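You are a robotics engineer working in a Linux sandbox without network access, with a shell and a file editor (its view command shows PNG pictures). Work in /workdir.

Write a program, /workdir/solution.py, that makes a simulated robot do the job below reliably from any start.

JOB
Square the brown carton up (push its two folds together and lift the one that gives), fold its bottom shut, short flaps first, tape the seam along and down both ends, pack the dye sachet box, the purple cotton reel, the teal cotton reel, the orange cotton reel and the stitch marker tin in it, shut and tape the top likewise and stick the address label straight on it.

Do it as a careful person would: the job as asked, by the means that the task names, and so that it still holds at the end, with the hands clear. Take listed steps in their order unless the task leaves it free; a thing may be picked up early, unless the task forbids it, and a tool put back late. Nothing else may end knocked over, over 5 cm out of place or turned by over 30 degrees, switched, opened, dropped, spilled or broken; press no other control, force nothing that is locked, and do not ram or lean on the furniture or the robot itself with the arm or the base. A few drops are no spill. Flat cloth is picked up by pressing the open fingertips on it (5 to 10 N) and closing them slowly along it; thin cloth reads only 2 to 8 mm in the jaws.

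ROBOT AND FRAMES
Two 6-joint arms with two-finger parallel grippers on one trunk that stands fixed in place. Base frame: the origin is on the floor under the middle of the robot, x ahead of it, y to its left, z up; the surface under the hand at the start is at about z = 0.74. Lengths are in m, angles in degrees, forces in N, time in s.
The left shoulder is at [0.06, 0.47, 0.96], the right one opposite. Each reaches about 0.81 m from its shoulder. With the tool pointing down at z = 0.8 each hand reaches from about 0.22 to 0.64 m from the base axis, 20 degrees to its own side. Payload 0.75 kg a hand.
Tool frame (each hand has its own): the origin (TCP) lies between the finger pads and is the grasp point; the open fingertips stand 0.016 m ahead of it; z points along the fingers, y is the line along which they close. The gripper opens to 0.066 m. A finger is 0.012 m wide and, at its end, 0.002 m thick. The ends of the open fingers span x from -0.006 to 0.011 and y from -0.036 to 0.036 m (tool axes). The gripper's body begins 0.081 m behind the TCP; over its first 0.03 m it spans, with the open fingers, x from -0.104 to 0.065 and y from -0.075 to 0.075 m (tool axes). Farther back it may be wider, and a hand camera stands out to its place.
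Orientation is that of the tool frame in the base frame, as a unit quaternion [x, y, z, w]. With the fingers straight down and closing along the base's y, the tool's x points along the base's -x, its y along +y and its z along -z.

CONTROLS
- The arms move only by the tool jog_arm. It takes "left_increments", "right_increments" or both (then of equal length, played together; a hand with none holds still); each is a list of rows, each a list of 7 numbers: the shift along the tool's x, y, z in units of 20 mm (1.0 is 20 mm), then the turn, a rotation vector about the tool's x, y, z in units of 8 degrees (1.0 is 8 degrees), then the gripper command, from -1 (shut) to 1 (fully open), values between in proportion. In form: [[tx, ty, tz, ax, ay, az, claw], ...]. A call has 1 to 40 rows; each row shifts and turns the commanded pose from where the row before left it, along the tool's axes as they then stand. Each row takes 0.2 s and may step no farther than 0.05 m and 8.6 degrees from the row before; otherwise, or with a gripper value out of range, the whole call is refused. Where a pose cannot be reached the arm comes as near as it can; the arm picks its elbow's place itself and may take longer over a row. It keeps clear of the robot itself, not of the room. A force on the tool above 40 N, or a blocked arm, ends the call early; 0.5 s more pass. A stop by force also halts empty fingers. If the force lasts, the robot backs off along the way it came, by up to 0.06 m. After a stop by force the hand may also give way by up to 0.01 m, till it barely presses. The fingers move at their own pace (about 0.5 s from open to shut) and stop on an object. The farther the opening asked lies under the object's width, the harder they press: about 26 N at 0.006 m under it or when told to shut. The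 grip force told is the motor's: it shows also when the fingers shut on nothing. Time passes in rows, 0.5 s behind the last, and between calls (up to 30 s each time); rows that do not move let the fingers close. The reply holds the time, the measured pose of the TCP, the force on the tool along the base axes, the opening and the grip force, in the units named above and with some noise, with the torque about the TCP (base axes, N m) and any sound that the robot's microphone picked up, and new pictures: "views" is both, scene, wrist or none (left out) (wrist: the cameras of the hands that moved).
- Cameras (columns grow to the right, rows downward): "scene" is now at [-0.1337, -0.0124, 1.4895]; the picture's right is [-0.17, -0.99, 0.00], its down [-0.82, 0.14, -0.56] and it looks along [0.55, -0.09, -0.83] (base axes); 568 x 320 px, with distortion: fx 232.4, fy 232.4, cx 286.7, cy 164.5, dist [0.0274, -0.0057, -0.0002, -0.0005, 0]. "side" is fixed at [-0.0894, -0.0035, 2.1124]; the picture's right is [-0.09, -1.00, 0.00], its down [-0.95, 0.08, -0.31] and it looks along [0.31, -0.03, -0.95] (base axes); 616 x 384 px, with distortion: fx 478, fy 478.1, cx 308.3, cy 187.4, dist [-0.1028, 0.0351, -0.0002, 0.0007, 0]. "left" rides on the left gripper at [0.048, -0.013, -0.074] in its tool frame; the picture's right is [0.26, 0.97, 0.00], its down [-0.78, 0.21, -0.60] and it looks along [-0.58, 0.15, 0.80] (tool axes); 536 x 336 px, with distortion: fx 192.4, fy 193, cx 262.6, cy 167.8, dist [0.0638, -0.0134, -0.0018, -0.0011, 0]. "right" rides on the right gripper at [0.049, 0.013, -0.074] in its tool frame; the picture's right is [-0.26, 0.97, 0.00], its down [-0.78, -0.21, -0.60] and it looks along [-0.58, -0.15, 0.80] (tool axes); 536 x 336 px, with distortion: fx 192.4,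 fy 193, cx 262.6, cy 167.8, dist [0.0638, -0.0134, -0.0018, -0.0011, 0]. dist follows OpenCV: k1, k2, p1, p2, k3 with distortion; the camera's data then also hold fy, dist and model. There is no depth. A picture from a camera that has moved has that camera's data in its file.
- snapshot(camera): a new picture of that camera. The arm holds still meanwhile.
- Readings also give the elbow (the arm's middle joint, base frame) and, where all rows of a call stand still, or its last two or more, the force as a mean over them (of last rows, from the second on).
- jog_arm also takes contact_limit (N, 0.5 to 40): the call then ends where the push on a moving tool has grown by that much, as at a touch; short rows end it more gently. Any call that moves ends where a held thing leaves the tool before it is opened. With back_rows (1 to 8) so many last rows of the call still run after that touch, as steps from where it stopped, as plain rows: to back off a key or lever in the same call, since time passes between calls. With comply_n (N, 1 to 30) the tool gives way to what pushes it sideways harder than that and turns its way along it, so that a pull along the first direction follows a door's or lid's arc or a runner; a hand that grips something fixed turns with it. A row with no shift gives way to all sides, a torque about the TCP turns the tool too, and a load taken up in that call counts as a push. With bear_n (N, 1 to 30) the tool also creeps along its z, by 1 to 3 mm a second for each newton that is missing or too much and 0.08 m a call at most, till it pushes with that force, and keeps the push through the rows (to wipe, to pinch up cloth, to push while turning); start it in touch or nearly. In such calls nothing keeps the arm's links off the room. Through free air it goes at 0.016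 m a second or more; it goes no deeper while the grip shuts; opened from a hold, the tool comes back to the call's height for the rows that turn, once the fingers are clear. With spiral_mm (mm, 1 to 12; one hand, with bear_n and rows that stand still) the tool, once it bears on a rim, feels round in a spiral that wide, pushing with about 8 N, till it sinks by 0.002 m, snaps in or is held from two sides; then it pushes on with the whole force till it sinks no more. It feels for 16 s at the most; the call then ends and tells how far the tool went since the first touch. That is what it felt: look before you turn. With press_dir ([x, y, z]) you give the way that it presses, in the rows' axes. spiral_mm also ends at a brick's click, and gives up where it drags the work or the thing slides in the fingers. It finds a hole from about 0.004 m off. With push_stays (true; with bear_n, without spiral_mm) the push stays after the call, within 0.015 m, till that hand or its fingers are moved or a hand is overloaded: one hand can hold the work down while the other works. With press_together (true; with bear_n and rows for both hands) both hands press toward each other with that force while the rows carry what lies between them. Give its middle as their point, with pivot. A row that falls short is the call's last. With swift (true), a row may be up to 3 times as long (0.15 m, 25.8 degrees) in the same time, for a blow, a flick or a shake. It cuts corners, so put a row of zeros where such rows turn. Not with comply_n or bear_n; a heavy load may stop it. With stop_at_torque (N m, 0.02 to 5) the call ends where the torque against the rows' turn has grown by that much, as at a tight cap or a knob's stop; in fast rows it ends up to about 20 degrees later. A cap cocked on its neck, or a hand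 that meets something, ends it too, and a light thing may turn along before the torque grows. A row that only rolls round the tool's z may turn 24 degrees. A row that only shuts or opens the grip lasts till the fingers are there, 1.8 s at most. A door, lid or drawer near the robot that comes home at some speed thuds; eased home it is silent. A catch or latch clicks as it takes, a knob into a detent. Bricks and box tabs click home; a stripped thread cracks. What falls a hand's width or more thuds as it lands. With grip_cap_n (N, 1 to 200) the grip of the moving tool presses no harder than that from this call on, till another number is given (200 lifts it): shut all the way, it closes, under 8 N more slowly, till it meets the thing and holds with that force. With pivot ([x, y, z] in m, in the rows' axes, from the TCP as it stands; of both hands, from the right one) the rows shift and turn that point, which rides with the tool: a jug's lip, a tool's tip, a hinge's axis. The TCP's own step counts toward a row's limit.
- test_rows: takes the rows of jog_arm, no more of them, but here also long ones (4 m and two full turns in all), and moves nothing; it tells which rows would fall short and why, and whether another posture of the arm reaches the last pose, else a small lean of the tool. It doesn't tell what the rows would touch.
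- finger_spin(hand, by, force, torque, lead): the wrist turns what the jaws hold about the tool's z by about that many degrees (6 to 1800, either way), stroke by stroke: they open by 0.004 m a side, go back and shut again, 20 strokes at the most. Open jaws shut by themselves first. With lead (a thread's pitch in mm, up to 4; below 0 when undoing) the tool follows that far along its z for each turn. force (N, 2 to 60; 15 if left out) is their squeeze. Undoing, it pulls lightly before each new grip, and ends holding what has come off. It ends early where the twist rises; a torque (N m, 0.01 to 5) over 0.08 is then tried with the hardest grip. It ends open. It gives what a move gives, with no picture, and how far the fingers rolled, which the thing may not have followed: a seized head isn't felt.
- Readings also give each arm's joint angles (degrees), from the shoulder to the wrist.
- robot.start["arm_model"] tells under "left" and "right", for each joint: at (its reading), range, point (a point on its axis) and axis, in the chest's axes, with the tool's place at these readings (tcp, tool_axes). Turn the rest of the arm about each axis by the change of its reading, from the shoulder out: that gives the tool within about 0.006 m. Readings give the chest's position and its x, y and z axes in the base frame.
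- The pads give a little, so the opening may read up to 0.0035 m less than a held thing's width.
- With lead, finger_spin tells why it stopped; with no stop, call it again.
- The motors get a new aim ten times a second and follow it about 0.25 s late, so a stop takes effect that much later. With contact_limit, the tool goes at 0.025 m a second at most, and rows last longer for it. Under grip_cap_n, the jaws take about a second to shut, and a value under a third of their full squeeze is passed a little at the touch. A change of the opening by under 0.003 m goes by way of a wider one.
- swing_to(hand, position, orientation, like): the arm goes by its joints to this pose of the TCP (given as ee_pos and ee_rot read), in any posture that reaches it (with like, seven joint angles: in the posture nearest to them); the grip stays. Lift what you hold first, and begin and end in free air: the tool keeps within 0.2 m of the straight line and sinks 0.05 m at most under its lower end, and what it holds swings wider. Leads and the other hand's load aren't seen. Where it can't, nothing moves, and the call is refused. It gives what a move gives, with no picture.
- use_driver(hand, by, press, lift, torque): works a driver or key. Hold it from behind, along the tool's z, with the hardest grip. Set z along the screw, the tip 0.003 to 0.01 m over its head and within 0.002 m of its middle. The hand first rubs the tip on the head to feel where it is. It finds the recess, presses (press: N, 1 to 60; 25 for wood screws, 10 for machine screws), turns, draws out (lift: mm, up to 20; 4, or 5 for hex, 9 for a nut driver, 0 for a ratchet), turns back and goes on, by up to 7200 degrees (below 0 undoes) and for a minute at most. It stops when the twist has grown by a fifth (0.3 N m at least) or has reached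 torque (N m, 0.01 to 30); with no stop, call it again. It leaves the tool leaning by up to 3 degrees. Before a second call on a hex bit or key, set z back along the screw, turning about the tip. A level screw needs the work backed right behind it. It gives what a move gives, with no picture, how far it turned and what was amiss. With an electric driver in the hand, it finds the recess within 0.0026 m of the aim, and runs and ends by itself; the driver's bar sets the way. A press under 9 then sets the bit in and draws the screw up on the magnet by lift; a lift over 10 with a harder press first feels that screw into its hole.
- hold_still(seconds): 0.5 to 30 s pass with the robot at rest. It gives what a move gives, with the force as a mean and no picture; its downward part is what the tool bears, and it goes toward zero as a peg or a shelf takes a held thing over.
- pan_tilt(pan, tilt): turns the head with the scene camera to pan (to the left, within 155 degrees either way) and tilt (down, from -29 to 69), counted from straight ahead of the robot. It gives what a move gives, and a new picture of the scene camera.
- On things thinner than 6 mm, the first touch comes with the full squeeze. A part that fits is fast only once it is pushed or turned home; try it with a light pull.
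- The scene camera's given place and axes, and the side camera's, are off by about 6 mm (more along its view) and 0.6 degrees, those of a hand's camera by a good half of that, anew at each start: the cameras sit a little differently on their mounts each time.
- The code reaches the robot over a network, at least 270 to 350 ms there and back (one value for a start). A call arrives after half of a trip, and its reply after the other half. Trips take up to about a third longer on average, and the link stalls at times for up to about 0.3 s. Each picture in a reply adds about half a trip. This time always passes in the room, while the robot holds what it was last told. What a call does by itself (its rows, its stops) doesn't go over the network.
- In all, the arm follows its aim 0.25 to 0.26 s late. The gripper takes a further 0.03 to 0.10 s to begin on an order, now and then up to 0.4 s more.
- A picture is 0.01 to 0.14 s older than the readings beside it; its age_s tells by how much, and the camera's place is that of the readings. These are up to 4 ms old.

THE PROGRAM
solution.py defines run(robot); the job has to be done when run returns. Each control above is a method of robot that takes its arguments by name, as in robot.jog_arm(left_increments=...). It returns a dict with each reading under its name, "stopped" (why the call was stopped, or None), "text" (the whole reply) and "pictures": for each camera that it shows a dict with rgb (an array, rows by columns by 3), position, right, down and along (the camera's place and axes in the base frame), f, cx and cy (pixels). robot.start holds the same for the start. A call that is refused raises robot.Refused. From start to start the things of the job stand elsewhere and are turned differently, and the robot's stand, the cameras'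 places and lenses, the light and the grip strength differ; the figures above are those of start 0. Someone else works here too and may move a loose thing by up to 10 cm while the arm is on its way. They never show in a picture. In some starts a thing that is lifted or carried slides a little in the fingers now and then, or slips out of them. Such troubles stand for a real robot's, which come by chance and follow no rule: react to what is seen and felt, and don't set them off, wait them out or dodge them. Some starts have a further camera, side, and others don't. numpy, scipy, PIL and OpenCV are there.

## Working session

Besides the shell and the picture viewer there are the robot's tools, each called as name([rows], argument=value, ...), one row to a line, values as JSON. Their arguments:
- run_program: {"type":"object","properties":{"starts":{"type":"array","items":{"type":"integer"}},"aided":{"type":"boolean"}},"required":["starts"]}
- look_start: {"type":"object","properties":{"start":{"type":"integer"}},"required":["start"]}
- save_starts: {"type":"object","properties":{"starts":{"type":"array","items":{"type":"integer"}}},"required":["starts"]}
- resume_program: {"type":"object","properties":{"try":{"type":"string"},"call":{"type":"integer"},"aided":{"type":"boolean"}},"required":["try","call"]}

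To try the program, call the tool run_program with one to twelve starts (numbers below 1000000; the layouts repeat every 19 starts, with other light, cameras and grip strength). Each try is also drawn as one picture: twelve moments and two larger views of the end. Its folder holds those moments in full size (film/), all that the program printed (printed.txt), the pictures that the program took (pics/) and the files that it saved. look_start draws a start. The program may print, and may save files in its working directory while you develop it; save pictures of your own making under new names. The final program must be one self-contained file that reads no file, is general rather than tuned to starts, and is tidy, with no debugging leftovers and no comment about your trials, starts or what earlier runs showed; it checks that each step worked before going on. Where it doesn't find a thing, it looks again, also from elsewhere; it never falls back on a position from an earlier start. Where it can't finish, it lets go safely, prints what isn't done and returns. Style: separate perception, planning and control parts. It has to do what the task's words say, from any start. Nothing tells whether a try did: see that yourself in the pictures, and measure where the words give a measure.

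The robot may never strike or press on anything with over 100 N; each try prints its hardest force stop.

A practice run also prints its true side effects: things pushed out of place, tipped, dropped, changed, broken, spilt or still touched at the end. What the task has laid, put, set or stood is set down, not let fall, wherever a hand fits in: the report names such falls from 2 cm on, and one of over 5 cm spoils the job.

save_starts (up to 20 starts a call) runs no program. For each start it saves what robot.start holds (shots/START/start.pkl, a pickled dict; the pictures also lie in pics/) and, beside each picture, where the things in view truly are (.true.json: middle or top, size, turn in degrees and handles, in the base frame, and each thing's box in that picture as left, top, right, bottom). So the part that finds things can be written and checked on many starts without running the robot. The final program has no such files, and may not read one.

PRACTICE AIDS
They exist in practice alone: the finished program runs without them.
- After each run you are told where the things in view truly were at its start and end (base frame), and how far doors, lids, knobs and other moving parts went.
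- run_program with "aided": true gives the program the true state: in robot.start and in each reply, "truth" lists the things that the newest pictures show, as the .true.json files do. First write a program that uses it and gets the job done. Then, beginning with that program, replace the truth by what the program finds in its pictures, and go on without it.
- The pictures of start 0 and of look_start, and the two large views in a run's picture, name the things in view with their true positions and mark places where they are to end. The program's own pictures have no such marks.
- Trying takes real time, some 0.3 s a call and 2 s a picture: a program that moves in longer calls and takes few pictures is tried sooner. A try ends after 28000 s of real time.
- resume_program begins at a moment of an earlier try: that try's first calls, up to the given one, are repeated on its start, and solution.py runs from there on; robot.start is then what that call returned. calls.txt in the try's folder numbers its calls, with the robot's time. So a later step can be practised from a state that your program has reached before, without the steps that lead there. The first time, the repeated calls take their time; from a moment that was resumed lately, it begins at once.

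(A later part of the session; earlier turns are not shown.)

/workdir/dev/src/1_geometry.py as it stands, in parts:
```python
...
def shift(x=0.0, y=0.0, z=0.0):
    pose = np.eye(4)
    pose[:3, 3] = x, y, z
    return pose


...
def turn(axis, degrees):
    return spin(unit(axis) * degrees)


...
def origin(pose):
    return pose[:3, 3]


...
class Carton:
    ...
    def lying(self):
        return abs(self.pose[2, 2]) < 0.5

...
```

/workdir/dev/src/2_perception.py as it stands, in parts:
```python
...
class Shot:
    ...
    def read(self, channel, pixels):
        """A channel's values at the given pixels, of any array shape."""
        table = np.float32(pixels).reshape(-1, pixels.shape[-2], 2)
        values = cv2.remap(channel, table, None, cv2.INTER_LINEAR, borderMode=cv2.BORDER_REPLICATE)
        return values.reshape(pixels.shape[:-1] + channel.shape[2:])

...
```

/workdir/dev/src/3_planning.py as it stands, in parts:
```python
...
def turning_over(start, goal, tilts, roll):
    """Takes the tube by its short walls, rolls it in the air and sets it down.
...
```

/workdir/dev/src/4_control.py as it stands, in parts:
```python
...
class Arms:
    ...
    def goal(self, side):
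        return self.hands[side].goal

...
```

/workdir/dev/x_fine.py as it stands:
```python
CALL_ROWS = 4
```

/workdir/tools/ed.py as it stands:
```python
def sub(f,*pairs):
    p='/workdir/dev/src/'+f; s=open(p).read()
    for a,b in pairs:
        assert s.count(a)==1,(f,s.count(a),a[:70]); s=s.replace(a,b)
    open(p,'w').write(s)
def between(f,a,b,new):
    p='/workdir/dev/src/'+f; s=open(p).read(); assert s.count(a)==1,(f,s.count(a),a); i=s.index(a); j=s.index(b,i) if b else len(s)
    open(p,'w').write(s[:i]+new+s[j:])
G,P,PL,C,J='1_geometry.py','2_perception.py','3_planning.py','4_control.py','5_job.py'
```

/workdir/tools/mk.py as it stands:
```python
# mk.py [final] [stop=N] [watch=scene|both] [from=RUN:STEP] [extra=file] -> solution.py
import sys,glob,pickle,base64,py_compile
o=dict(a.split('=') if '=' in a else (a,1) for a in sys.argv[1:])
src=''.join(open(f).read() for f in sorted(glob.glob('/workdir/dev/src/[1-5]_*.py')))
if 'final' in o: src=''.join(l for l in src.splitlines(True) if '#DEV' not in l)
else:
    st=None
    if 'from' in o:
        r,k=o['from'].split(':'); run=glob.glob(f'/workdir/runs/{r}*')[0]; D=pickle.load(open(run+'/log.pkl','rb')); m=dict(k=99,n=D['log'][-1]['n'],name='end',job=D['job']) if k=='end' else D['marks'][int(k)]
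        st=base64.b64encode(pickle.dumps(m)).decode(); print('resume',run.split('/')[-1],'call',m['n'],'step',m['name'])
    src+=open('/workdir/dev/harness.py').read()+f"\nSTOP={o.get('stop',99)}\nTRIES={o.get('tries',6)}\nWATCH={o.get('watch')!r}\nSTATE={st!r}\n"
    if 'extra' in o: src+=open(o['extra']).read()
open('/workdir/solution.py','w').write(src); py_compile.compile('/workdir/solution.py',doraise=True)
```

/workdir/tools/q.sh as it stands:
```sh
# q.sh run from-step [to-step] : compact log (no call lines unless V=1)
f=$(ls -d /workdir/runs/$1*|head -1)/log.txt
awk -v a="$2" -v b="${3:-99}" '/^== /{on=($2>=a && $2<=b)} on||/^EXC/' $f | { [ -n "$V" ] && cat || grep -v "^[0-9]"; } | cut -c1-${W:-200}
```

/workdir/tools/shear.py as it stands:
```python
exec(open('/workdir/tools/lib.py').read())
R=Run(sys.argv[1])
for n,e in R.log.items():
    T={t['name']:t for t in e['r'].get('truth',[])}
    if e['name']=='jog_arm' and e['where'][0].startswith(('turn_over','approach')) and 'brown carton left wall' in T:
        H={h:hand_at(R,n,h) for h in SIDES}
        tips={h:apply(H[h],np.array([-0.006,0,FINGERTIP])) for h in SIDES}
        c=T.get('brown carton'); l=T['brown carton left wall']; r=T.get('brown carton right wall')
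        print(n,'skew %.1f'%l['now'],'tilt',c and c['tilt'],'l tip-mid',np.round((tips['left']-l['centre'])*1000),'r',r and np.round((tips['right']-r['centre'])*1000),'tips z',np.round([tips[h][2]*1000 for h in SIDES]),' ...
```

```bash
cd /workdir; python3 - <<'E'
exec(open('/workdir/tools/ed.py').read())
between(PL,'WALL_SQUEEZE = 12.0','PINCH_OPENING = ','''def turning_over(start, goal, tilts, roll, force):
    """Takes the tube by its short walls, rolls it in the air and sets it down.

    Start and goal are the frames of the grip, with the hands' tilts in them. Returns the stages
    of five parts: approach, squeeze, lift and roll, lower, let go.
    """
    unrolled = shift(*np.array([0.34, goal[1, 3], 0.98]) - origin(goal)) @ goal @ turn(X, roll)
    approach = [(shift(z=0.05) @ start, tilts[0], 0, 0.03), (start, tilts[0], 0, 0.015)]
    squeeze = [(start, tilts[0], 0), (start, tilts[0], force), (shift(z=0.02) @ start, tilts[0], force)]
    lifted = shift(z=0.1) @ start
    carry = [(frame, tilts[0], force) for frame in [lifted] + between(lifted, unrolled, 6)]
    carry += [(unrolled @ turn(X, -angle), 90, force) for angle in np.linspace(0, roll, 7)]
    lower = [(shift(z=height) @ goal, tilts[1], force) for height in (0.07, 0.015)]
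    release = [(goal, tilts[1], force), (goal, tilts[1], 0), (goal, tilts[1], 0, 0.03), (shift(z=0.06) @ goal, tilts[1], 0, 0.045)]
    return approach, squeeze, carry, lower, release


def standing_up(lying, standing):
    """The open tube shears easily, so it is squeezed lightly, and along a line that tends to square it."""
    grip = turn(X, -90) @ turn(Y, (lying.skew - 90) / 8)
    return turning_over(lying.pose @ grip, standing.pose @ grip, (65, 90), 90, 6)


def turning_upright(bottom_up, upright):
    return turning_over(bottom_up.pose @ shift(z=-0.012), upright.pose @ shift(z=0.012) @ turn(X, 180), (50, 130), 180, 12)


''')
E
grep -n "WALL_SQUEEZE\|PINCH_OPENING = " dev/src/*.py tools/*.py; python3 tools/mk.py tries=1 stop=3 watch=scene from=083_start11:2 extra=dev/x_fine.py
```

```text
dev/src/3_planning.py:302:PINCH_OPENING = 0.058
resume 083_start11 call 132 step stand it on its top
```

resume_program(try="083_start11", call=132, aided=true)

```text
start 11: the program ran to its end; ended at 328 s after 41 calls; force stops 0; side effects: none; picture: runs/088_start11/film.png
truly, at the start (base frame, m): brown carton middle [0.362, -0.177, 0.742], turned -84.0 degrees; dye sachet box middle [0.53, 0.242, 0.755], turned -79.0 degrees; brown carton inside top [0.318, -0.182, 0.818], turned -84.0 degrees; purple cotton reel middle [0.271, 0.013, 0.761], turned 67.0 degrees; teal cotton reel middle [0.408, 0.294, 0.761], turned -115.0 degrees; orange cotton reel middle [0.369, 0.082, 0.761], turned -10.0 degrees; stitch marker tin middle [0.37, 0.16, 0.753], turned -8.0 degrees; address label middle [0.485, 0.098, 0.815], turned -108.0 degrees; label feeder middle [0.509, 0.09, 0.777], turned -108.0 degrees; brown carton left wall middle [0.358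, -0.143, 0.748], turned to 2.0 degrees (shut 90.0, open 0.0); brown carton left bottom flap middle [0.273, -0.152, 0.748], turned to 0.0 degrees (shut 90.0, open 0.0); brown carton front bottom flap middle [0.274, -0.187, 0.742], turned to 0.0 degrees (shut 90.0, open 0.0); brown carton left top flap middle [0.442, -0.133, 0.748], turned to 0.0 degrees (shut 90.0, open 0.0); brown carton front top flap middle [0.45, -0.167, 0.742], turned to 0.0 degrees (shut 90.0, open 0.0); brown carton back wall middle [0.379, -0.326, 0.751], turned to 178.0 degrees (shut 90.0, open 0.0); brown carton back bottom flap middle [0.29, -0.336, 0.751], turned to 0.0 degrees (shut 90.0, open 0.0)
truly, at the end (base frame, m): brown carton middle [0.218, 0.0, 0.866], turned -88.0 degrees; dye sachet box middle [0.53, 0.242, 0.755], turned -79.0 degrees; brown carton inside top [0.294, 0.002, 0.911], turned -88.0 degrees; purple cotton reel middle [0.447, 0.222, 0.761], turned 82.0 degrees; teal cotton reel middle [0.408, 0.294, 0.761], turned -115.0 degrees; orange cotton reel middle [0.471, 0.327, 0.761], turned -56.0 degrees; stitch marker tin middle [0.369, 0.192, 0.753], turned 23.0 degrees; address label middle [0.485, 0.098, 0.815], turned -108.0 degrees; brown carton left bottom flap middle [0.291, 0.112, 0.951], turned to 0.0 degrees (shut 90.0, open 0.0); brown carton right bottom flap middle [0.298, -0.112, 0.951], turned to 0.1 degrees (shut 90.0, open 0.0); brown carton front bottom flap middle [0.218, 0.0, 0.955], turned to 0.1 degrees (shut 90.0, open 0.0); brown carton right wall middle [0.298, -0.112, 0.866], turned to 88.0 degrees (shut 90.0, open 0.0); brown carton left wall middle [0.291, 0.112, 0.866], turned to 88.0 degrees (shut 90.0, open 0.0); brown carton back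 bottom flap middle [0.371, 0.0, 0.955], turned to 0.0 degrees (shut 90.0, open 0.0); brown carton back wall middle [0.371, 0.0, 0.866], turned to 92.0 degrees (shut 90.0, open 0.0); brown carton right top flap middle [0.298, -0.112, 0.782], turned to 0.0 degrees (shut 90.0, open 0.0)
truly, parts that move: brown carton left wall turns from 90 (shut) to 0 (open) degrees: 2 at the start, 2 to 89.6 on the way, 88 at the end; brown carton left bottom flap turns from 90 (shut) to 0 (open) degrees: 0 at the start, 0 to 0 on the way, 0 at the end; brown carton front bottom flap turns from 90 (shut) to 0 (open) degrees: 0 at the start, 0 to 0.1 on the way, 0.1 at the end; brown carton left top flap turns from 90 (shut) to 0 (open) degrees: 0 at the start, 0 to 0 on the way, 0 at the end; brown carton front top flap turns from 90 (shut) to 0 (open) degrees: 0 at the start, 0 to 0 on the way, 0 at the end; brown carton back wall turns from 90 (shut) to 0 (open) degrees: 178 at the start, 90.4 to 178 on the way, 92 at the end; brown carton back bottom flap turns from 90 (shut) to 0 (open) degrees: 0 at the start, 0 to 0 on the way, 0 at the end; brown carton right wall turns from 90 (shut) to 0 (open) degrees: 79.9 at the start, 79.2 to 89.6 on the way, 88 at the end
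```

```bash
cd /workdir; python3 tools/shear.py 088 | cut -c1-130; tools/q.sh 088 2 2 | grep "slack\|carton \[\|EXC"
```

```text
138 skew 79.9 tilt 0 l tip-mid [ 4. 32. 53.] r [  0. -32.  58.] tips z [871. 875.] F [-0.  0.  3.] [-0. -0.  3.]
139 skew 79.9 tilt 0 l tip-mid [ 5. 21. 17.] r [  0. -20.  20.] tips z [835. 837.] F [-5.  5.  4.] [-1. -1.  3.]
140 skew 79.9 tilt 0 l tip-mid [ 4. 16.  4.] r [  0. -15.   7.] tips z [822. 824.] F [-6.  6.  5.] [-5. -0.  5.]
141 skew 79.9 tilt 0 l tip-mid [ 4. 16.  4.] r [  2. -17.   8.] tips z [822. 825.] F [-5.  6.  5.] [-4.  1.  1.]
143 skew 79.8 tilt 0 l tip-mid [ 0. -0.  5.] r [ 4. -2.  9.] tips z [823. 826.] F [-6.  8.  5.] [ 1. -3. -0.]
144 skew 79.2 tilt 1 l tip-mid [ 0. -0.  5.] r [ 4. -2.  8.] tips z [836. 836.] F [  6.  -2. -10.] [ 5. -6. -8.]
145 skew 79.2 tilt 1 l tip-mid [-0. -0.  5.] r [ 4. -2.  7.] tips z [844. 846.] F [ 7. -3. -8.] [ 6. -5. -8.]
146 skew 79.2 tilt 0 l tip-mid [ 1. -0.  5.] r [ 4. -2.  8.] tips z [899. 900.] F [ 6. -2. -7.] [-1. -4. -7.]
147 skew 79.2 tilt 1 l tip-mid [ 1. -1.  6.] r [ 4. -2.  8.] tips z [931. 933.] F [ 7. -3. -5.] [-1. -7. -5.]
148 skew 79.2 tilt 0 l tip-mid [ 1. -1.  5.] r [ 5. -1.  9.] tips z [946. 948.] F [ 7. -2. -4.] [ 0. -8. -6.]
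149 skew 79.2 tilt 1 l tip-mid [ 1. -1.  5.] r [ 4. -2.  8.] tips z [961. 962.] F [ 7. -2. -6.] [-3. -8. -4.]
150 skew 79.2 tilt 1 l tip-mid [ 1. -0.  5.] r [ 4. -2.  9.] tips z [975. 975.] F [ 7. -1. -4.] [ -7. -11.  -0.]
151 skew 79.2 tilt 1 l tip-mid [ 2. -1.  5.] r [ 4. -2.  8.] tips z [989. 988.] F [ 7.  1. -3.] [ -6. -11.   1.]
152 skew 84.9 tilt 0 l tip-mid [2. 1. 6.] r [ 5. -3.  8.] tips z [987. 988.] F [1. 6. 3.] [ 2. -6.  3.]
153 skew 89.6 tilt 15 l tip-mid [3. 2. 6.] r [ 6. -3.  8.] tips z [986. 987.] F [1. 6. 2.] [ 3. -5.  0.]
154 skew 89.5 tilt 34 l tip-mid [6. 2. 6.] r [ 9. -3.  7.] tips z [985. 986.] F [ 2.  4. -1.] [-0. -5.  4.]
155 skew 89.1 tilt 50 l tip-mid [8. 2. 6.] r [10. -3.  6.] tips z [984. 985.] F [ 0.  4. -0.] [-1. -5.  2.]
156 skew 89.0 tilt 68 l tip-mid [9. 2. 4.] r [11. -3.  4.] tips z [982. 983.] F [1. 6. 2.] [ 0. -6.  2.]
157 skew 88.8 tilt 85 l tip-mid [11.  2.  2.] r [13. -3.  1.] tips z [980. 981.] F [-1.  6.  3.] [-0. -6.  2.]
158 skew 88.7 tilt 90 l tip-mid [11.  2.  2.] r [12. -3. -0.] tips z [980. 980.] F [-0.  4.  1.] [ 0. -5.  0.]
159 skew 88.8 tilt 90 l tip-mid [11.  2.  2.] r [12. -3.  0.] tips z [938. 938.] F [2. 7. 4.] [ 3. -6.  2.]
160 skew 88.3 tilt 90 l tip-mid [11.  2.  2.] r [12. -3. -0.] tips z [883. 882.] F [-6. 10.  6.] [ -3. -11.   4.]
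161 skew 88.3 tilt 90 l tip-mid [11.  2.  2.] r [12. -3.  0.] tips z [868. 867.] F [-3.  8.  4.] [-4. -9.  5.]
162 skew 88.0 tilt 90 l tip-mid [12. 13.  2.] r [ 13. -11.   1.] tips z [868. 867.] F [ 3. -2. -3.] [ 4.  3. -8.]
163 skew 88.0 tilt 90 l tip-mid [11. 32.  9.] r [ 14. -31.  10.] tips z [875. 876.] F [ 3. -3. -9.] [ 4.  2. -9.]
164 skew 88.0 tilt 90 l tip-mid [12. 38. 30.] r [ 13. -36.  30.] tips z [896. 896.] F [ 4. -3. -9.] [  4.   2. -10.]
165 skew 88.0 tilt 90 l tip-mid [11. 43. 52.] r [ 13. -42.  54.] tips z [918. 920.] F [ 4. -2. -9.] [ 5.  4. -9.]
166 skew 88.0 tilt 90 l tip-mid [11. 46. 63.] r [ 13. -45.  64.] tips z [929. 930.] F [ 4. -3. -8.] [ 6.  3. -8.]
      slack 0.7 -1.6
   carton [ 0.2982 -0.0001  0.8665] -88.6 88.4 [1. 1. 0. 0.]
```

```bash
cd /workdir; tools/q.sh 083_start16 15 15 | grep -v "lane\|confirm in\|>> roller\|before in" | head -40; V=1 tools/q.sh 083_start16 15 15 | sed -n 1,16p | cut -c1-200; echo; V=1 tools/q.sh 073_start0 5 15 | grep -B6 -A3 "left the tool\|slipped" | cut -c1-200 | head -40
```

```text
== 15 tape the top (call 397)
    tape gun None 0.32
    tape gun None 0.03
PRINT Trying again: the tape gun is not where it was.
   @ tape:2318 lay_tape:2324 take_gun:2299
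   carton [ 0.338  -0.0857  0.792 ] -42.7 92.7 [48. 98. 48. 98.]
    tape gun None 0.05
    tape gun None 0.00
    tape gun None -0.00
    tape gun None 0.02
    tape gun ([0.453, -0.489], -23) 0.44
    tape gun None 0.35
    tape gun None 0.10
PRINT Trying again: the tape gun is not where it was.
   @ tape:2318 lay_tape:2324 take_gun:2299
   carton [ 0.338  -0.0857  0.792 ] -42.7 92.5 [51. 98. 48. 98.]
    tape gun None 0.05
    tape gun None 0.00
    tape gun None -0.00
    tape gun None 0.02
    tape gun ([0.452, -0.493], -18) 0.44
    tape gun None 0.34
    tape gun None 0.13
PRINT Trying again: the tape gun is not where it was.
   @ tape:2318 lay_tape:2324 take_gun:2299
   carton [ 0.3381 -0.0857  0.792 ] -42.6 92.7 [57. 98. 48. 98.]
    tape gun None 0.05
    tape gun None 0.00
    tape gun None -0.00
    tape gun None 0.02
    tape gun ([0.452, -0.493], -18) 0.43
    tape gun None 0.34
    tape gun None 0.13
EXC Failure the tape gun is not where it was @ tape:2318 lay_tape:2324 take_gun:2299 sight:2075
== 15 tape the top (call 397)
    tape gun None 0.32
    tape gun None 0.03
PRINT Trying again: the tape gun is not where it was.
   @ tape:2318 lay_tape:2324 take_gun:2299
402 t917 look_at:2103 jog_ | l [0.301 0.582 1.062] e[1 2 2] r0.5 | r [ 0.3   -0.581  1.063] e[ 0 -1  3] r0.6
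      confirm in 0.984 around 0.12 292 0.97
   carton [ 0.338  -0.0857  0.792 ] -42.7 92.7 [48. 98. 48. 98.]
    tape gun None 0.05
    tape gun None 0.00
    tape gun None -0.00
    tape gun None 0.02
    tape gun ([0.453, -0.489], -23) 0.44
    tape gun None 0.35
    tape gun None 0.10
PRINT Trying again: the tape gun is not where it was.

== 15 tape the top (call 385)
    tape gun ([0.502, -0.584], 10) 0.88
388 t882 take_gun:2249 jog_ | r [ 0.452 -0.61   0.777] e[ 2  1 -4] r0.3
389 t884 take_gun:2250 jog_ | r [ 0.452 -0.61   0.757] e[ 1  0 -4] r0.5
390 t886 take:2072 jog_ | r [ 0.453 -0.611  0.757] e[ 3 -1 -4] r0.5 o0.0217
391 t889 take:2078 jog_ | r [ 0.457 -0.613  0.839] e[  6  -2 -92] r1.7 o0.0000
    TEXT stopped in row 10 (right hand): the held thing left the tool; the commanded pose is now the measured one
392 t890 take:2078 swin | l [0.305 0.042 0.942] e[0 0 0] r0.2
393 t891 take:2078 swin | r [ 0.458 -0.612  0.839] e[1 0 1] r0.6 o0.0000
PRINT Trying again: stopped in row 10 (right hand): the held thing left the tool.
   @ tape:2263 take_gun:2252 take:2078
PRINT The tape gun has slipped from the fingers.
396 t903 look_at:2059 jog_ | l [0.299 0.58  1.059] e[-1  0 -1] r0.2 | r [ 0.301 -0.581  1.06 ] e[ 1 -1  0] r0.2
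      confirm in 0.992 around 0.17 274 0.95
   carton [ 0.3598 -0.0994  0.792 ] -33.3 91.5 [46. 98. 47. 98.]
```

```bash
cd /workdir; cat dev/src/2_perception.py
```

```text
# ======================================================================================
# Perception
# ======================================================================================

TABLE_COLOUR = np.array([0.8, 0.92, 1.0])
WORKTOP = grid(np.arange(0.24, 0.5, 0.01), np.arange(-0.5, 0.3, 0.01), (TABLE,))


def ramp(value, low, high):
    """0 at low and 1 at high, linear between them."""
    return np.clip((value - low) / (high - low), 0, 1).astype(np.float32)


class Shot:
    """One picture with its camera. Until calibrated, the camera is where the robot says."""

    def __init__(self, name, picture, joints=None):
        self.name, self.joints, self.rgb = name, joints, picture["rgb"]
        self.pose = aimed(picture["position"], picture["along"], np.array(picture["right"]))
        self.mount = self.pose if joints is None else inverse(tool_pose(name, joints)) @ self.pose
        self.focal = np.array([picture["f"], picture.get("fy", picture["f"])])
        self.centre = np.array([picture["cx"], picture["cy"]])
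        self.distortion = picture.get("dist", (0.0,) * 5)
        self.gains = np.ones(3)

    @property
    def eye(self):
        return origin(self.pose)

    def locate(self, offsets, mount_error):
        """Moves the camera to where the arm's joint offsets and the error of its mount put it."""
        carrier = np.eye(4) if self.joints is None else tool_pose(self.name, self.joints + offsets)
        self.pose = carrier @ self.mount @ shift(*mount_error[:3]) @ spin(mount_error[3:])

    def project(self, points):
        local = (points - self.eye) @ self.pose[:3, :3]
        x, y = np.moveaxis(local[..., :2] / np.maximum(local[..., 2:], 1e-3), -1, 0)
        k1, k2, p1, p2, k3 = self.distortion
        r2 = np.minimum(x * x + y * y, 3.5)
        radial = 1 + r2 * (k1 + r2 * (k2 + r2 * k3))
        bent = [x * radial + 2 * p1 * x * y + p2 * (r2 + 2 * x * x), y * radial + p1 * (r2 + 2 * y * y) + 2 * p2 * x * y]
        return np.stack(bent, axis=-1) * self.focal + self.centre

    def shows(self, points):
        pixels = self.project(points)
        inside = np.all((pixels >= 1) & (pixels <= np.array(self.rgb.shape[1::-1]) - 2), axis=-1)
        return inside & ((points - self.eye) @ self.pose[:3, 2] > 0.02)

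    def read(self, channel, pixels):
        """A channel's values at the given pixels, of any array shape."""
        table = np.float32(pixels).reshape(-1, pixels.shape[-2], 2)
        values = cv2.remap(channel, table, None, cv2.INTER_LINEAR, borderMode=cv2.BORDER_REPLICATE)
        return values.reshape(pixels.shape[:-1] + channel.shape[2:])

    def at(self, channel, points):
        """A channel's values at points in space; 0 where they are out of the picture."""
        return self.read(channel, self.project(points)) * self.shows(points)

    @cached_property
    def untoned(self):
        """The picture, smoothed, with the camera's flattening of bright colours undone."""
        linear = (np.float32(self.rgb) / 255)**2.2
        return cv2.GaussianBlur((linear / (1 - 0.65 * linear))**(1 / 2.2), (0, 0), 0.7)

    def worktop(self):
        """The colours seen where the table's top is."""
        points = WORKTOP[self.shows(WORKTOP)]
        return self.read(self.untoned, self.project(points)) if len(points) else np.zeros((0, 3))

    def table_colour(self):
        """The colour that the bare table has in this picture."""
        colours = self.worktop()
        total = colours.sum(axis=1)
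        pale = (total > 0.7 * np.percentile(total, 80)) & (colours[:, 0] - colours[:, 2] < 0.07 * total)
        return np.median(colours[pale], axis=0)

    @cached_property
    def colour(self):
        """The picture, balanced and exposed so that the table has its true colour."""
        colours = self.worktop() * self.gains / TABLE_COLOUR
        exposures = colours.mean(axis=1)
        table = (np.ptp(colours, axis=1) < 0.12 * exposures) & (exposures > 0.5)
        exposure = np.median(exposures[table]) if table.sum() > 60 else 1.0
        return np.float32(self.untoned * self.gains / exposure)

    @cached_property
    def light(self):
        return self.colour.mean(axis=2)

    @cached_property
    def warmth(self):
        """About 0.2 on card, 0 on white and grey, and -0.07 on the table."""
        return (self.colour[..., 0] - self.colour[..., 2]) / (3 * self.light + 0.15)

    @cached_property
    def card(self):
        """1 on card and other warm colours, -1 on light or cold ones, 0 on the dark arms, which may hide card."""
        light = ramp(self.warmth, 0.1, 0.05) * ramp(self.light, 0.45, 0.6)
        cold = ramp(self.warmth, -0.02, -0.05) * ramp(self.light, 0.2, 0.3)
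        return ramp(self.warmth, 0.075, 0.13) * ramp(self.light, 0.1, 0.2) - np.maximum(light, cold)

    @cached_property
    def hues(self):
        """For each colour that the things have, how much a pixel is of it, from 0 to 1."""
        red, green, blue = np.moveaxis(self.colour / (3 * self.light[..., None] + 0.15), -1, 0)
        lit = ramp(self.light, 0.35, 0.5)
        hues = {"purple": ramp(np.minimum(red, blue) - green, 0.03, 0.1),
                "teal": ramp(np.minimum(green, blue) - red, 0.1, 0.19) * ramp(self.light, 0.15, 0.25),
                "orange": ramp(red - blue, 0.25, 0.33) * ramp(green - blue, 0.06, 0.12),
                "red": ramp(red - green, 0.15, 0.27) * ramp(np.abs(green - blue), 0.1, 0.06),
                "bright": ramp(self.light, 0.5, 1.0)}
        plain = 1 - np.maximum.reduce([hues[name] for name in ("purple", "teal", "orange", "red")])
        paleness = ramp(self.warmth, -0.055, -0.02)
        hues["white"] = paleness * ramp(self.warmth, 0.15, 0.11) * plain * ramp(self.light, 0.5, 0.75)
        hues["table"] = (1 - paleness) * plain * lit
        return hues


# ---- Finding a shape in views from above ---------------------------------------------

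class Chart:
    """A square grid of cells on a level plane, onto which pictures and shapes are drawn."""

    def __init__(self, centre, half, cell):
        self.centre, self.cell, self.middle = np.array(centre, float), cell, int(round(half / cell))
        steps = np.arange(-self.middle, self.middle + 1) * cell
        self.points = self.centre + np.stack([*np.meshgrid(steps, steps), np.zeros((len(steps),) * 2)], axis=-1)

    def shadow(self, boxes, eye):
        """The cells that blocks cover as seen from eye."""
        mask = np.zeros(self.points.shape[:2], np.uint8)
        for box in boxes:
            rays = box.corners() - eye
            spots = eye + rays * ((self.centre[2] - eye[2]) / np.minimum(rays[:, 2], -0.02))[:, None]
            cells = ((spots - self.centre)[:, :2] / self.cell + self.middle) * 16
            cv2.fillConvexPoly(mask, cv2.convexHull(np.int32(np.round(cells))), 1, shift=4)
        return np.float32(mask)


def correlate(values, template):
    return cv2.filter2D(values, -1, template, borderType=cv2.BORDER_CONSTANT)


@dataclass(frozen=True)
class Patch:
    """A level part of a pattern, and how much each hue seen there speaks for the thing.

    It is the band from inner to outer round a rectangle, which may be as small as a point.
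    """
    height: float
    hues: dict
    outer: float
    inner: float = -1.0
    half: tuple = (0.0, 0.0)
    centre: tuple = (0.0, 0.0)

    def stencil(self, chart, yaw):
        distance = outside(np.abs(apply(turn(Z, -yaw), chart.points)[..., :2] - self.centre) - self.half)
        cover = ramp(np.minimum(self.outer - distance, distance - self.inner), -chart.cell / 2, chart.cell / 2)
        return cover / cover.sum()

    def size(self):
        return length(self.centre) + length(self.half) + self.outer


def reel_pattern(hue):
    top, radius = TABLE + REEL[2], REEL[0] / 2
    return [Patch(top, {hue: 0.5, "white": -0.2, "table": -0.5}, radius, 0.016), Patch(top, {hue: -0.3, "white": 0.2}, 0.015),
            Patch(TABLE + REEL[2] / 2, {hue: 0.3, "table": -0.3}, radius),
            Patch(TABLE + REEL[2] / 2, {hue: -0.3, "table": 0.2}, radius + 0.025, radius + 0.01)]


def dye_box_pattern():
    long, short, height = ITEMS["dye sachet box"]
    half = (long / 2, short / 2)
    inside, around = {"white": 0.3, "purple": 0.3, "table": -0.3}, {"white": -0.2, "purple": -0.2, "table": 0.2}
    return [Patch(TABLE + height, {"purple": 0.5}, 0, half=half)] + [
        patch for level in (TABLE, TABLE + height) for patch in (Patch(level, inside, 0, half=half), Patch(level, around, 0.012, 0, half))]


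def tin_pattern():
    """A white lid; the side is bare metal, which mirrors what is near."""
    top, radius = TABLE + TIN[2], TIN[0] / 2
    coloured = dict.fromkeys(("purple", "teal", "orange", "red"), -0.6)
    return [Patch(top, {"white": 0.7, "table": -0.6, **coloured}, radius), Patch(top, {"white": -0.6, "table": 0.2}, radius + 0.012, radius),
            Patch(TABLE, {"white": 0.1, "table": -0.1}, radius)]


LABEL_HALF = (LABEL_LENGTH / 2, LABEL_WIDTH / 2)
PATTERNS = {
    "purple cotton reel": reel_pattern("purple"),
    "teal cotton reel": reel_pattern("teal"),
    "orange cotton reel": reel_pattern("orange"),
    "dye sachet box": dye_box_pattern(),
    "stitch marker tin": tin_pattern(),
    "address label": [Patch(LABEL_HEIGHT, {"white": 0.4, "table": -0.4}, 0, half=LABEL_HALF),
                      Patch(LABEL_HEIGHT, {"bright": 0.6}, 0, -0.007, LABEL_HALF),
                      Patch(LABEL_HEIGHT, {"bright": -0.6, "white": -0.1}, 0.01, 0, LABEL_HALF)],
    "tape gun": [Patch(TABLE + 0.055, {"red": 0.4, "orange": -0.3, "table": -0.3}, 0.038, centre=GUN_HUB[:2]),
                 Patch(TABLE + 0.055, {"orange": 0.3, "red": -0.3, "table": -0.3}, ROLL_RADIUS, 0.039, centre=GUN_HUB[:2]),
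                 Patch(TABLE + 0.03, {"red": 0.4, "table": -0.4}, 0, half=(0.06, 0.0115), centre=GUN_HANDLE[:2]),
                 Patch(TABLE + 0.03, {"red": -0.3}, 0.02, 0, (0.06, 0.0115), GUN_HANDLE[:2])],
    "leaflet": [Patch(TABLE, {"white": 0.6, "table": -0.6}, 0, half=(0.01, 0.21), centre=(0.01, 0)),
                Patch(TABLE, {"white": -0.6, "table": 0.4}, 0, half=(0.01, 0.21), centre=(-0.01, 0)),
                Patch(TABLE, {"white": -0.2}, 0, half=(0.01, 0.02), centre=(0.01, 0.235)),
                Patch(TABLE, {"white": -0.2}, 0, half=(0.01, 0.02), centre=(0.01, -0.235))],
}
TURNS = {"dye sachet box": range(-90, 90, 10), "address label": range(-42, 43, 6), "tape gun": range(-60, 61, 5),
         "leaflet": range(-30, 31, 3)}


def match(shots, pattern, centre, radius, yaws, cell, others=()):
    """The pose on the table where a pattern fits the pictures best, and its best score in any one of them.

    What the pictures show of the other things does not count.
    """
    size = max(patch.size() for patch in pattern)
    charts = {patch.height: Chart((*centre[:2], patch.height), radius + size, cell) for patch in pattern}
    chart, stencil = Chart((*centre[:2], TABLE), radius + size, cell), Chart((0, 0, 0), size + cell, cell)
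    allowed = length(chart.points - chart.centre) <= radius
    for box in others:
        allowed &= box.distance(chart.points + 0.01 * Z) > 0.012
    distances = [length(chart.points - shot.eye) for shot in shots]
    sharpness = [np.maximum(ramp((shot.eye[2] - TABLE) / far, 0.5, 0.65), ramp(far, 0.28, 0.22)) for shot, far in zip(shots, distances)]
    worth = {height: [sharp * (1 - level.shadow(others, shot.eye)) for shot, sharp in zip(shots, sharpness)]
             for height, level in charts.items()}
    views = [[shot.at(sum(weight * shot.hues[hue] for hue, weight in patch.hues.items()), charts[patch.height].points) * share
              for shot, share in zip(shots, worth[patch.height])] for patch in pattern]
    best = (-np.inf, (0, 0), 0)
    for yaw in yaws:
        score = sum(correlate(np.float32(sum(seen)), patch.stencil(stencil, yaw)) for patch, seen in zip(pattern, views))
        index = np.unravel_index(np.argmax(np.where(allowed, score, -np.inf)), allowed.shape)
        best = max(best, (score[index], index, yaw), key=lambda entry: entry[0])
    _, index, yaw = best
    singly = sum(np.array([correlate(np.float32(view), patch.stencil(stencil, yaw))[index] for view in seen])
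                 for patch, seen in zip(pattern, views))
    return placed(*chart.points[index], yaw), singly.max() * allowed[index]


def find(shots, name, centre, radius, others=(), least=0.35):
    """Where the named thing stands within radius of centre, among the blocks of other things; None if it does not show."""
    yaws = TURNS.get(name, (0,))
    pose, _ = match(shots, PATTERNS[name], centre, radius, yaws, 0.004, others)
    yaws = heading(pose) + np.linspace(-0.75, 0.75, 7) * (yaws[1] - yaws[0]) if name in TURNS else yaws
    pose, score = match(shots, PATTERNS[name], origin(pose), 0.008, yaws, 0.001 if name != "leaflet" else 0.003, others)
    find.score, find.pose = score, pose  #DEV
    return pose if score > least else None


def table_top(shot):
    """The part of the table that is seen to be there, as a flat block."""
    chart = Chart((0.4, -0.1, TABLE), 0.8, 0.005)
    bare = (shot.at(shot.hues["table"] * (shot.light > 0.58), chart.points) > 0.4) & (np.abs(chart.points[..., 0] - 0.4) < 0.2)
    _, parts, sizes, _ = cv2.connectedComponentsWithStats(cv2.morphologyEx(np.uint8(bare), cv2.MORPH_OPEN, np.ones((3, 3))))
    points = chart.points[(parts > 0) & (sizes[parts, cv2.CC_STAT_AREA] > 400)]
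    (near, right), (_, left) = np.percentile(points[:, :2], (1, 99), axis=0)
    return block(shift((near + 0.8) / 2, (left + right) / 2, TABLE), (0.8 - near, left - right, 0.0))


def search_carton(shots, carton, radius, turns):
    """The carton shifted by up to radius and turned by one of the turns to where most card shows."""
    centre = origin(carton.pose)
    chart, stencil = Chart(centre, 0.3 + radius, 0.005), Chart(centre, 0.3, 0.005)
    views = [shot.at(shot.card, chart.points) for shot in shots]
    within = length(chart.points - centre) <= radius
    best = (-np.inf, carton)
    for angle in turns:
        turned = replace(carton, pose=placed(*centre, angle) @ shift(*-centre) @ carton.pose)
        panels, score = turned.panels(), 0
        for shot, view in zip(shots, views):
            inside = stencil.shadow(panels, shot.eye)
            border = cv2.dilate(inside, np.ones((9, 9))) - inside
            score = score + correlate(view, (inside - border) / max(inside.sum(), 1))
        cell = np.unravel_index(np.argmax(np.where(within, score, -np.inf)), within.shape)
        if score[cell] > best[0]:
            best = (score[cell], replace(turned, pose=shift(*chart.points[cell] - centre) @ turned.pose))
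    return best[1]


# ---- Fitting a model of blocks to the outline of the card ----------------------------

def edge_points(boxes, spacing=0.008):
    """Points along the long edges of blocks: the block's index, the point in its frame, the edge's axis."""
    index, local, axis = [], [], []
    for number, box in enumerate(boxes):
        for along in np.flatnonzero(box.half > spacing):
            shares = [(-1, 1)] * 3
            shares[along] = np.linspace(-0.9, 0.9, int(2 * box.half[along] / spacing))
            points = grid(*shares) * box.half
            index += [number] * len(points)
            axis += [along] * len(points)
            local.append(points)
    return np.array(index), np.vstack(local), np.array(axis)


def place_points(boxes, index, local):
    poses = np.array([box.pose for box in boxes])[index]
    return np.einsum("nij,nj->ni", poses[:, :3, :3], local) + poses[:, :3, 3]


@dataclass
class Outline:
    """Points of a model's outline in a picture, and where along its normals the card was seen to end."""
    index: np.ndarray
    local: np.ndarray
    normal: np.ndarray
    seen: np.ndarray

    def misfit(self, shot, boxes):
        """In pixels."""
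        return np.sum((shot.project(place_points(boxes, self.index, self.local)) - self.seen) * self.normal, axis=1)


def trace_outline(shot, boxes, reach, sign):
    """Looks for the end of the card within reach pixels of the model's outline; with sign -1 the card is outside of it."""
    index, local, axis = edge_points(boxes)
    points = place_points(boxes, index, local)
    poses = np.array([box.pose for box in boxes])[index]
    outward = np.cross(points - shot.eye, poses[np.arange(len(axis)), :3, axis])
    outward *= (np.sign(np.sum(outward * (points - poses[:, :3, 3]), axis=1)) / (length(outward) + 1e-9))[:, None]
    pixel = length(points - shot.eye)[:, None] / shot.focal[0]
    keep = shot.shows(points)
    for probe, box in itertools.product((points + 0.0002 * outward, points + 4 * pixel * outward), boxes):
        keep &= ~box.hit(shot.eye, probe)
    if not keep.any():
        return Outline(index[keep], local[keep], np.zeros((0, 2)), np.zeros((0, 2)))
    start = shot.project(points[keep])
    tangent = shot.project(points[keep] + 1e-3 * poses[np.arange(len(axis)), :3, axis][keep]) - start
    normal = tangent[:, ::-1] * (-1, 1) / (length(tangent)[:, None] + 1e-9)
    normal *= np.sign(np.sum((shot.project((points + 1e-3 * outward)[keep]) - start) * normal, axis=1))[:, None]
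    steps = np.arange(-reach - 3, reach + 4)
    lines = start[:, None] + steps[:, None] * normal[:, None]
    warmth, card = sign * shot.read(shot.warmth, lines), sign * shot.read(shot.card, lines)
    slope = warmth[:, 2:-4] - warmth[:, 4:-2]
    merit = slope * (card[:, :-6] > 0.5) * (card[:, 6:] < -0.5) * (1 - 0.5 * np.abs(steps[3:-3]) / reach)
    row, best = np.arange(len(start)), np.clip(merit.argmax(axis=1), 1, 2 * reach - 1)
    before, peak, after = (slope[row, best + step] for step in (-1, 0, 1))
    fine = np.clip(0.5 * (before - after) / np.minimum(before - 2 * peak + after, -1e-6), -0.5, 0.5)
    found = merit[row, best] > 0.02
    seen = start + (best - reach + fine)[:, None] * normal
    return Outline(index[keep][found], local[keep][found], normal[found], seen[found])


def fit_outline(shots, build, spread, reaches, sign=1, noise=3.0):
    """The parameters that bring a model's outline onto the card's in all pictures.

    build(parameters) returns the model's blocks and may move the cameras. The parameters
    start at 0 and are expected to be within spread. Returns them, and for each picture
    the misfits of its outline points.
    """
    x = np.zeros(len(spread))
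    for reach in reaches:
        boxes = build(x * spread)
        outlines = [trace_outline(shot, boxes, reach, sign) for shot in shots]

        def misfits(values):
            model = build(values * spread)
            return [outline.misfit(shot, model) for shot, outline in zip(shots, outlines)]

        first = np.concatenate(misfits(x))
        slopes = np.column_stack([np.concatenate(misfits(x + 0.01 * axis)) - first for axis in np.eye(len(x))]) / 0.01
        step = np.zeros(len(x))
        for scale in np.geomspace(reach, max(0.7, reach / 6), 6):
            weighted = slopes.T / (noise**2 * (1 + ((first + slopes @ step) / scale)**2))
            step = -np.linalg.solve(weighted @ slopes + np.eye(len(x)), weighted @ first + x)
        x += step
    return x * spread, misfits(x)


def covers(shots, carton):
    """Whether the carton's model covers the card in the pictures, and little else.

    The top of the upright carton does not count, since other things may show there.
    """
    chart = Chart(origin(carton.pose), 0.3, 0.003)
    ignored = [BASE_PLATE] + [block(carton.rim, (0.2, 0.145, 0))] * (carton.lower == SHUT)
    inside, around = [], []
    for shot in shots:
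        shadow = chart.shadow(carton.panels(), shot.eye)
        card = shot.at(shot.card, chart.points) * (1 - chart.shadow(ignored, shot.eye))
        inside.append(card[cv2.erode(shadow, np.ones((3, 3))) > 0])
        around.append(card[cv2.dilate(shadow, np.ones((9, 9))) > cv2.dilate(shadow, np.ones((5, 5)))])
    inside, around = (np.mean(card > 0.5) / (np.mean(np.abs(card) > 0.5) + 1e-9) for card in map(np.concatenate, (inside, around)))
    covers.last = f"in {inside:.3f} around {around:.2f}"  #DEV
    return inside > 0.94 and around < 0.35


def confirmed(shots, carton, misfits):
    """Whether the carton's model covers the card, and the card ends at the model's outline."""
    close = np.abs(np.concatenate(misfits)) < 2
    covers(shots, carton), say("      confirm", covers.last, close.sum(), "%.2f" % (close.sum() / max(1, len(close))))  #DEV
    return covers(shots, carton) and close.sum() > max(60, 0.75 * len(close))


def nudged(carton, x, y, yaw):
    """The carton shifted on the table and turned about its middle."""
    centre = origin(carton.pose)
    return replace(carton, pose=placed(*centre + (x, y, 0), yaw) @ shift(*-centre) @ carton.pose)


def locate_carton(shots, guesses):
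    """The carton as the pictures show it, starting from the first of the guesses that leads there; else None."""
    for (radius, turns), guess in itertools.product(((0.02, range(-8, 9, 4)), (0.16, range(-40, 41, 5))), guesses):
        start = search_carton(shots, guess, radius, turns)
        flaps = [1e-3 if guess.lying or guess.upper == SHUT else 3 if abs(angle) < 10 else 10 for angle in guess.upper]

        def varied(values):
            moved = nudged(start, *values[:3])
            return replace(moved, skew=start.skew + values[3], upper=tuple(np.round(start.upper + values[4:], 2))).resting()

        spread = np.array([0.015, 0.015, 5, 6] + flaps)
        values, misfits = fit_outline(shots, lambda values: varied(values).panels(), spread, (16, 10, 6, 3))
        if confirmed(shots, varied(values), misfits):
            return varied(values)
    return None


def taped_shares(shots, rim):
    """How much of the tape's lane is warmer than the card beside it: down the -x end, along the seam and down the +x end."""
    across, down = np.linspace(-0.012, 0.012, 5), np.linspace(-0.015, -0.04, 6)
    lanes = [(grid((-HALF_LENGTH,), across, down), -X), (grid(np.linspace(-0.1, 0.1, 21), across, (0,)), Z),
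             (grid((HALF_LENGTH,), across, down), X)]
    shares = []
    for points, normal in lanes:
        taped = np.zeros(len(points), bool)
        for shot in shots:
            if unit(apply(inverse(rim), shot.eye) - points.mean(axis=0)) @ normal > 0.15:
                lane, *beside = (shot.at(shot.warmth, apply(rim, points + aside * Y)) for aside in (0, -0.048, 0.048))
                taped |= lane > np.maximum(np.median(beside, axis=1).max(), 0.17) + 0.04
                say("      lane", shot.name, normal, np.percentile(lane, (5, 50, 95)).round(2), np.median(beside, axis=1).round(2))  #DEV
        shares.append(taped.mean())
    return np.array(shares)


def locate_gun(shots, tcp, grip):
    """How the hand at tcp holds the gun, as the TCP's pose in the gun's frame; None if it does not show."""
    def varied(values):
        return shift(*origin(grip) + values[:3]) @ spin(values[3:]) @ shift(*-origin(grip)) @ grip

    spread = np.array([0.004, 0.002, 0.004, 0.7, 5, 0.7])
    values, misfits = fit_outline(shots, lambda values: gun_blocks(tcp @ inverse(varied(values))), spread, (20, 12, 6, 3))
    close = np.abs(np.concatenate(misfits)) < 2
    say("      gun fit", values, [len(m) for m in misfits], close.mean())  #DEV
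    return varied(values) if close.sum() > max(15, 0.6 * len(close)) else None


def locate_label(shots, frame, tilting):
    """The label's pose in a frame near which it is expected, in front of card; None if it does not show."""
    def build(values):
        return [Box(frame @ placed(*values[:4]) @ spin([*values[4:], 0]), np.array([*LABEL_HALF, 1e-4]))]

    spread = np.array([0.008, 0.008, tilting / 2000, 8, tilting / 2, tilting])
    values, misfits = fit_outline(shots, build, spread, (24, 12, 6, 3), sign=-1)
    close = np.abs(np.concatenate(misfits)) < 2
    say("      label fit", values, [len(m) for m in misfits], close.sum())  #DEV
    return placed(*values[:2], 0, values[3]) if close.sum() > max(10, 0.6 * len(close)) else None


# ---- Calibration ---------------------------------------------------------------------

@dataclass
class Calibration:
    """How the arms' joints and the cameras differ from what the robot tells, and the cameras' colour gains."""
    offsets: dict = field(default_factory=lambda: {name: np.zeros(6) for name in SIDES + ("scene",)})
    mounts: dict = field(default_factory=lambda: {name: np.zeros(6) for name in SIDES + ("scene",)})
    gains: dict = field(default_factory=dict)

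    def balance(self, shots):
        """Sets the gains of the shots' cameras from the colour of the table."""
        for name in {shot.name for shot in shots}:
            self.gains[name] = TABLE_COLOUR / np.median([shot.table_colour() for shot in shots if shot.name == name], axis=0)

    def correct(self, shot):
        shot.locate(self.offsets[shot.name], self.mounts[shot.name])
        shot.gains = self.gains.get(shot.name, shot.gains)
        return shot

    def solve(self, shots, flat):
        """Fits offsets and mounts to the flat carton's outline; returns that carton and the misfits."""
        joint, mount = [0.8] * 3 + [2.5] * 3, [0.003] * 3 + [0.35] * 3
        spread = np.array([0.02, 0.02, 3] + 2 * (joint + mount) + [0.006] * 3 + [0.6] * 3)

        def build(values):
            self.offsets["left"], self.mounts["left"], self.offsets["right"], self.mounts["right"], \
                self.mounts["scene"] = values[3:].reshape(5, 6)
            for shot in shots:
                self.correct(shot)
            return nudged(flat, *values[:3]).panels()

        values, misfits = fit_outline(shots, build, spread, (40, 24, 12, 6, 3))
        return nudged(flat, *values[:3]), misfits
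```

```bash
cd /workdir; V=1 tools/q.sh 083_start16 5 5 | cut -c1-200 | grep -v "lane\|confirm" | head -70; grep -n "left the tool" runs/083_start16/log.txt
```

```text
== 5 tape the bottom (call 188)
    tape gun ([0.366, -0.686], 21) 0.80
191 t424 take_gun:2300 jog_ | r [ 0.323 -0.722  0.812] e[ 2 -1  1] r0.1
    tape gun ([0.369, -0.687], 20) 0.75
193 t427 take_gun:2302 jog_ | r [ 0.323 -0.723  0.777] e[ 2 -2  1] r0.3
194 t429 take_gun:2304 jog_ | r [ 0.322 -0.722  0.755] e[ 1 -1  1] r0.3
195 t430 take_gun:2304 jog_ | r [ 0.322 -0.723  0.755] e[ 1 -2  1] r0.3
196 t431 take_gun:2304 jog_ | r [ 0.322 -0.723  0.756] e[ 1 -2  2] r0.5
197 t432 take_gun:2304 jog_ | r [ 0.322 -0.722  0.756] e[ 1 -1  2] r0.4
198 t433 take_gun:2304 jog_ | r [ 0.322 -0.722  0.758] e[ 1 -1  4] r0.5
      touch r -2.3
199 t434 take_gun:2305 jog_ | r [ 0.322 -0.724  0.763] e[ 1 -3  2] r0.5
200 t436 take:2116 jog_ | r [ 0.322 -0.724  0.763] e[ 2 -3  2] r0.6 o0.0218
201 t440 take:2122 jog_ | r [ 0.323 -0.722  0.932] e[ 2 -1  1] r0.6 o0.0218
      before in 0.999 around 0.17
205 t452 lay_tape:2329 jog_ | l [ 0.269 -0.035  0.994] e[-1  0  0] r0.3
206 t455 lay_tape:2330 jog_ | l [ 0.268 -0.035  0.935] e[-1  0  1] r0.5 F[-1  2 19] T0.30
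207 t458 roll:2312 jog_ | r [ 0.475 -0.21   1.079] e[1 0 3] r0.4 o0.0218
   >> roller [149   3 -36] believed [147   0 -33] lean -1 []
      gun fit [-0.0015 -0.      0.0017 -0.0116 -1.269  -0.0319] [96, 36] 0.9090909090909091
211 t464 roll:2312 jog_ | r [ 0.461 -0.195  1.11 ] e[-5 10 -1] r1.3 F[  7  -3 -11] T0.96 o0.0221
    TEXT heard: rip, rip
   >> roller [128   2  -5] believed [114   3   0] lean -0 ['rip', 'rip']
213 t473 roll:2312 jog_ | r [ 0.326 -0.074  1.132] e[4 0 2] r1.2 F[-1 -7  2] T0.36 o0.0218
    TEXT heard: rip, rip, rip, rip
   >> roller [10 -1 14] believed [ 6  3 17] lean 18 ['rip', 'rip', 'rip', 'rip']
215 t476 lay_tape:2337 jog_ | l [ 0.256 -0.021  0.995] e[1 1 1] r0.4
217 t485 lay_tape:2339 jog_ | l [ 0.375 -0.033  0.933] e[ 1 -1  0] r0.9 F[10 -9 26] T0.39
218 t492 roll:2312 jog_ | r [0.191 0.046 1.116] e[ 0  2 -4] r0.8 F[  1 -14 -10] T0.56 o0.0218
    TEXT heard: rip, rip, rip
   >> roller [-142   -2    4] believed [-144    0    7] lean 26 ['rip', 'rip', 'rip']
220 t500 roll:2312 jog_ | r [0.144 0.095 1.012] e[10 -2  1] r1.0 F[-4  5 -7] T1.02 o0.0228
    TEXT heard: rip, rip
   >> roller [-129   -4  -54] believed [-118    3  -37] lean 52 ['rip', 'rip']
222 t503 roll:2312 jog_ | r [0.183 0.059 1.049] e[10 -1  6] r1.8 F[-8 23 -1] T1.06 o0.0231
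    TEXT heard: snap
   >> roller [-130   -1  -53] believed [-113    6  -39] lean 34 ['snap']
224 t508 roll:2312 jog_ | r [0.163 0.07  1.147] e[ 1 -1  1] r0.2 o0.0228
   >> roller [-164   -1   39] believed [-149    0   51] lean 30 []
227 t515 lay_tape:2345 jog_ | l [ 0.398 -0.008  0.987] e[4 3 3] r0.5
228 t520 travel:1960 jog_ | r [ 0.407 -0.571  1.002] e[ 86 150  71] r74.1 o0.0000
    TEXT stopped in row 20 (right hand): the held thing left the tool; the commanded pose is now the measured one
PRINT Trying again: stopped in row 20 (right hand): the held thing left the tool.
   @ tape:2318 lay_tape:2346 put_back:2138
PRINT The tape gun has slipped from the fingers.
233 t533 look_at:2103 jog_ | l [0.3   0.581 1.062] e[0 1 2] r0.2 | r [ 0.3   -0.581  1.061] e[ 0 -1  1] r0.4
   carton [ 0.3326 -0.0914  0.8665] -42.4 86.8 [90. 90. 90. 90.]
    purple cotton reel None 0.27
    orange cotton reel None 0.26
    tape gun None 0.06
    tape gun None 0.00
    tape gun None 0.00
    tape gun None 0.13
    tape gun ([0.474, -0.534], 51) 0.36
248 t563 look_at:2103 jog_ | l [0.288 0.047 1.021] e[ 0 -3  1] r0.4 | r [ 0.491 -0.476  0.912] e[-1  0  1] r0.3
   tape [1. 1. 1.]
EXC Failure the tape gun is not where it was @ tape:2318 lay_tape:2324 take_gun:2299 sight:2075
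191:    TEXT stopped in row 20 (right hand): the held thing left the tool; the commanded pose is now the measured one
192:PRINT Trying again: stopped in row 20 (right hand): the held thing left the tool.
```

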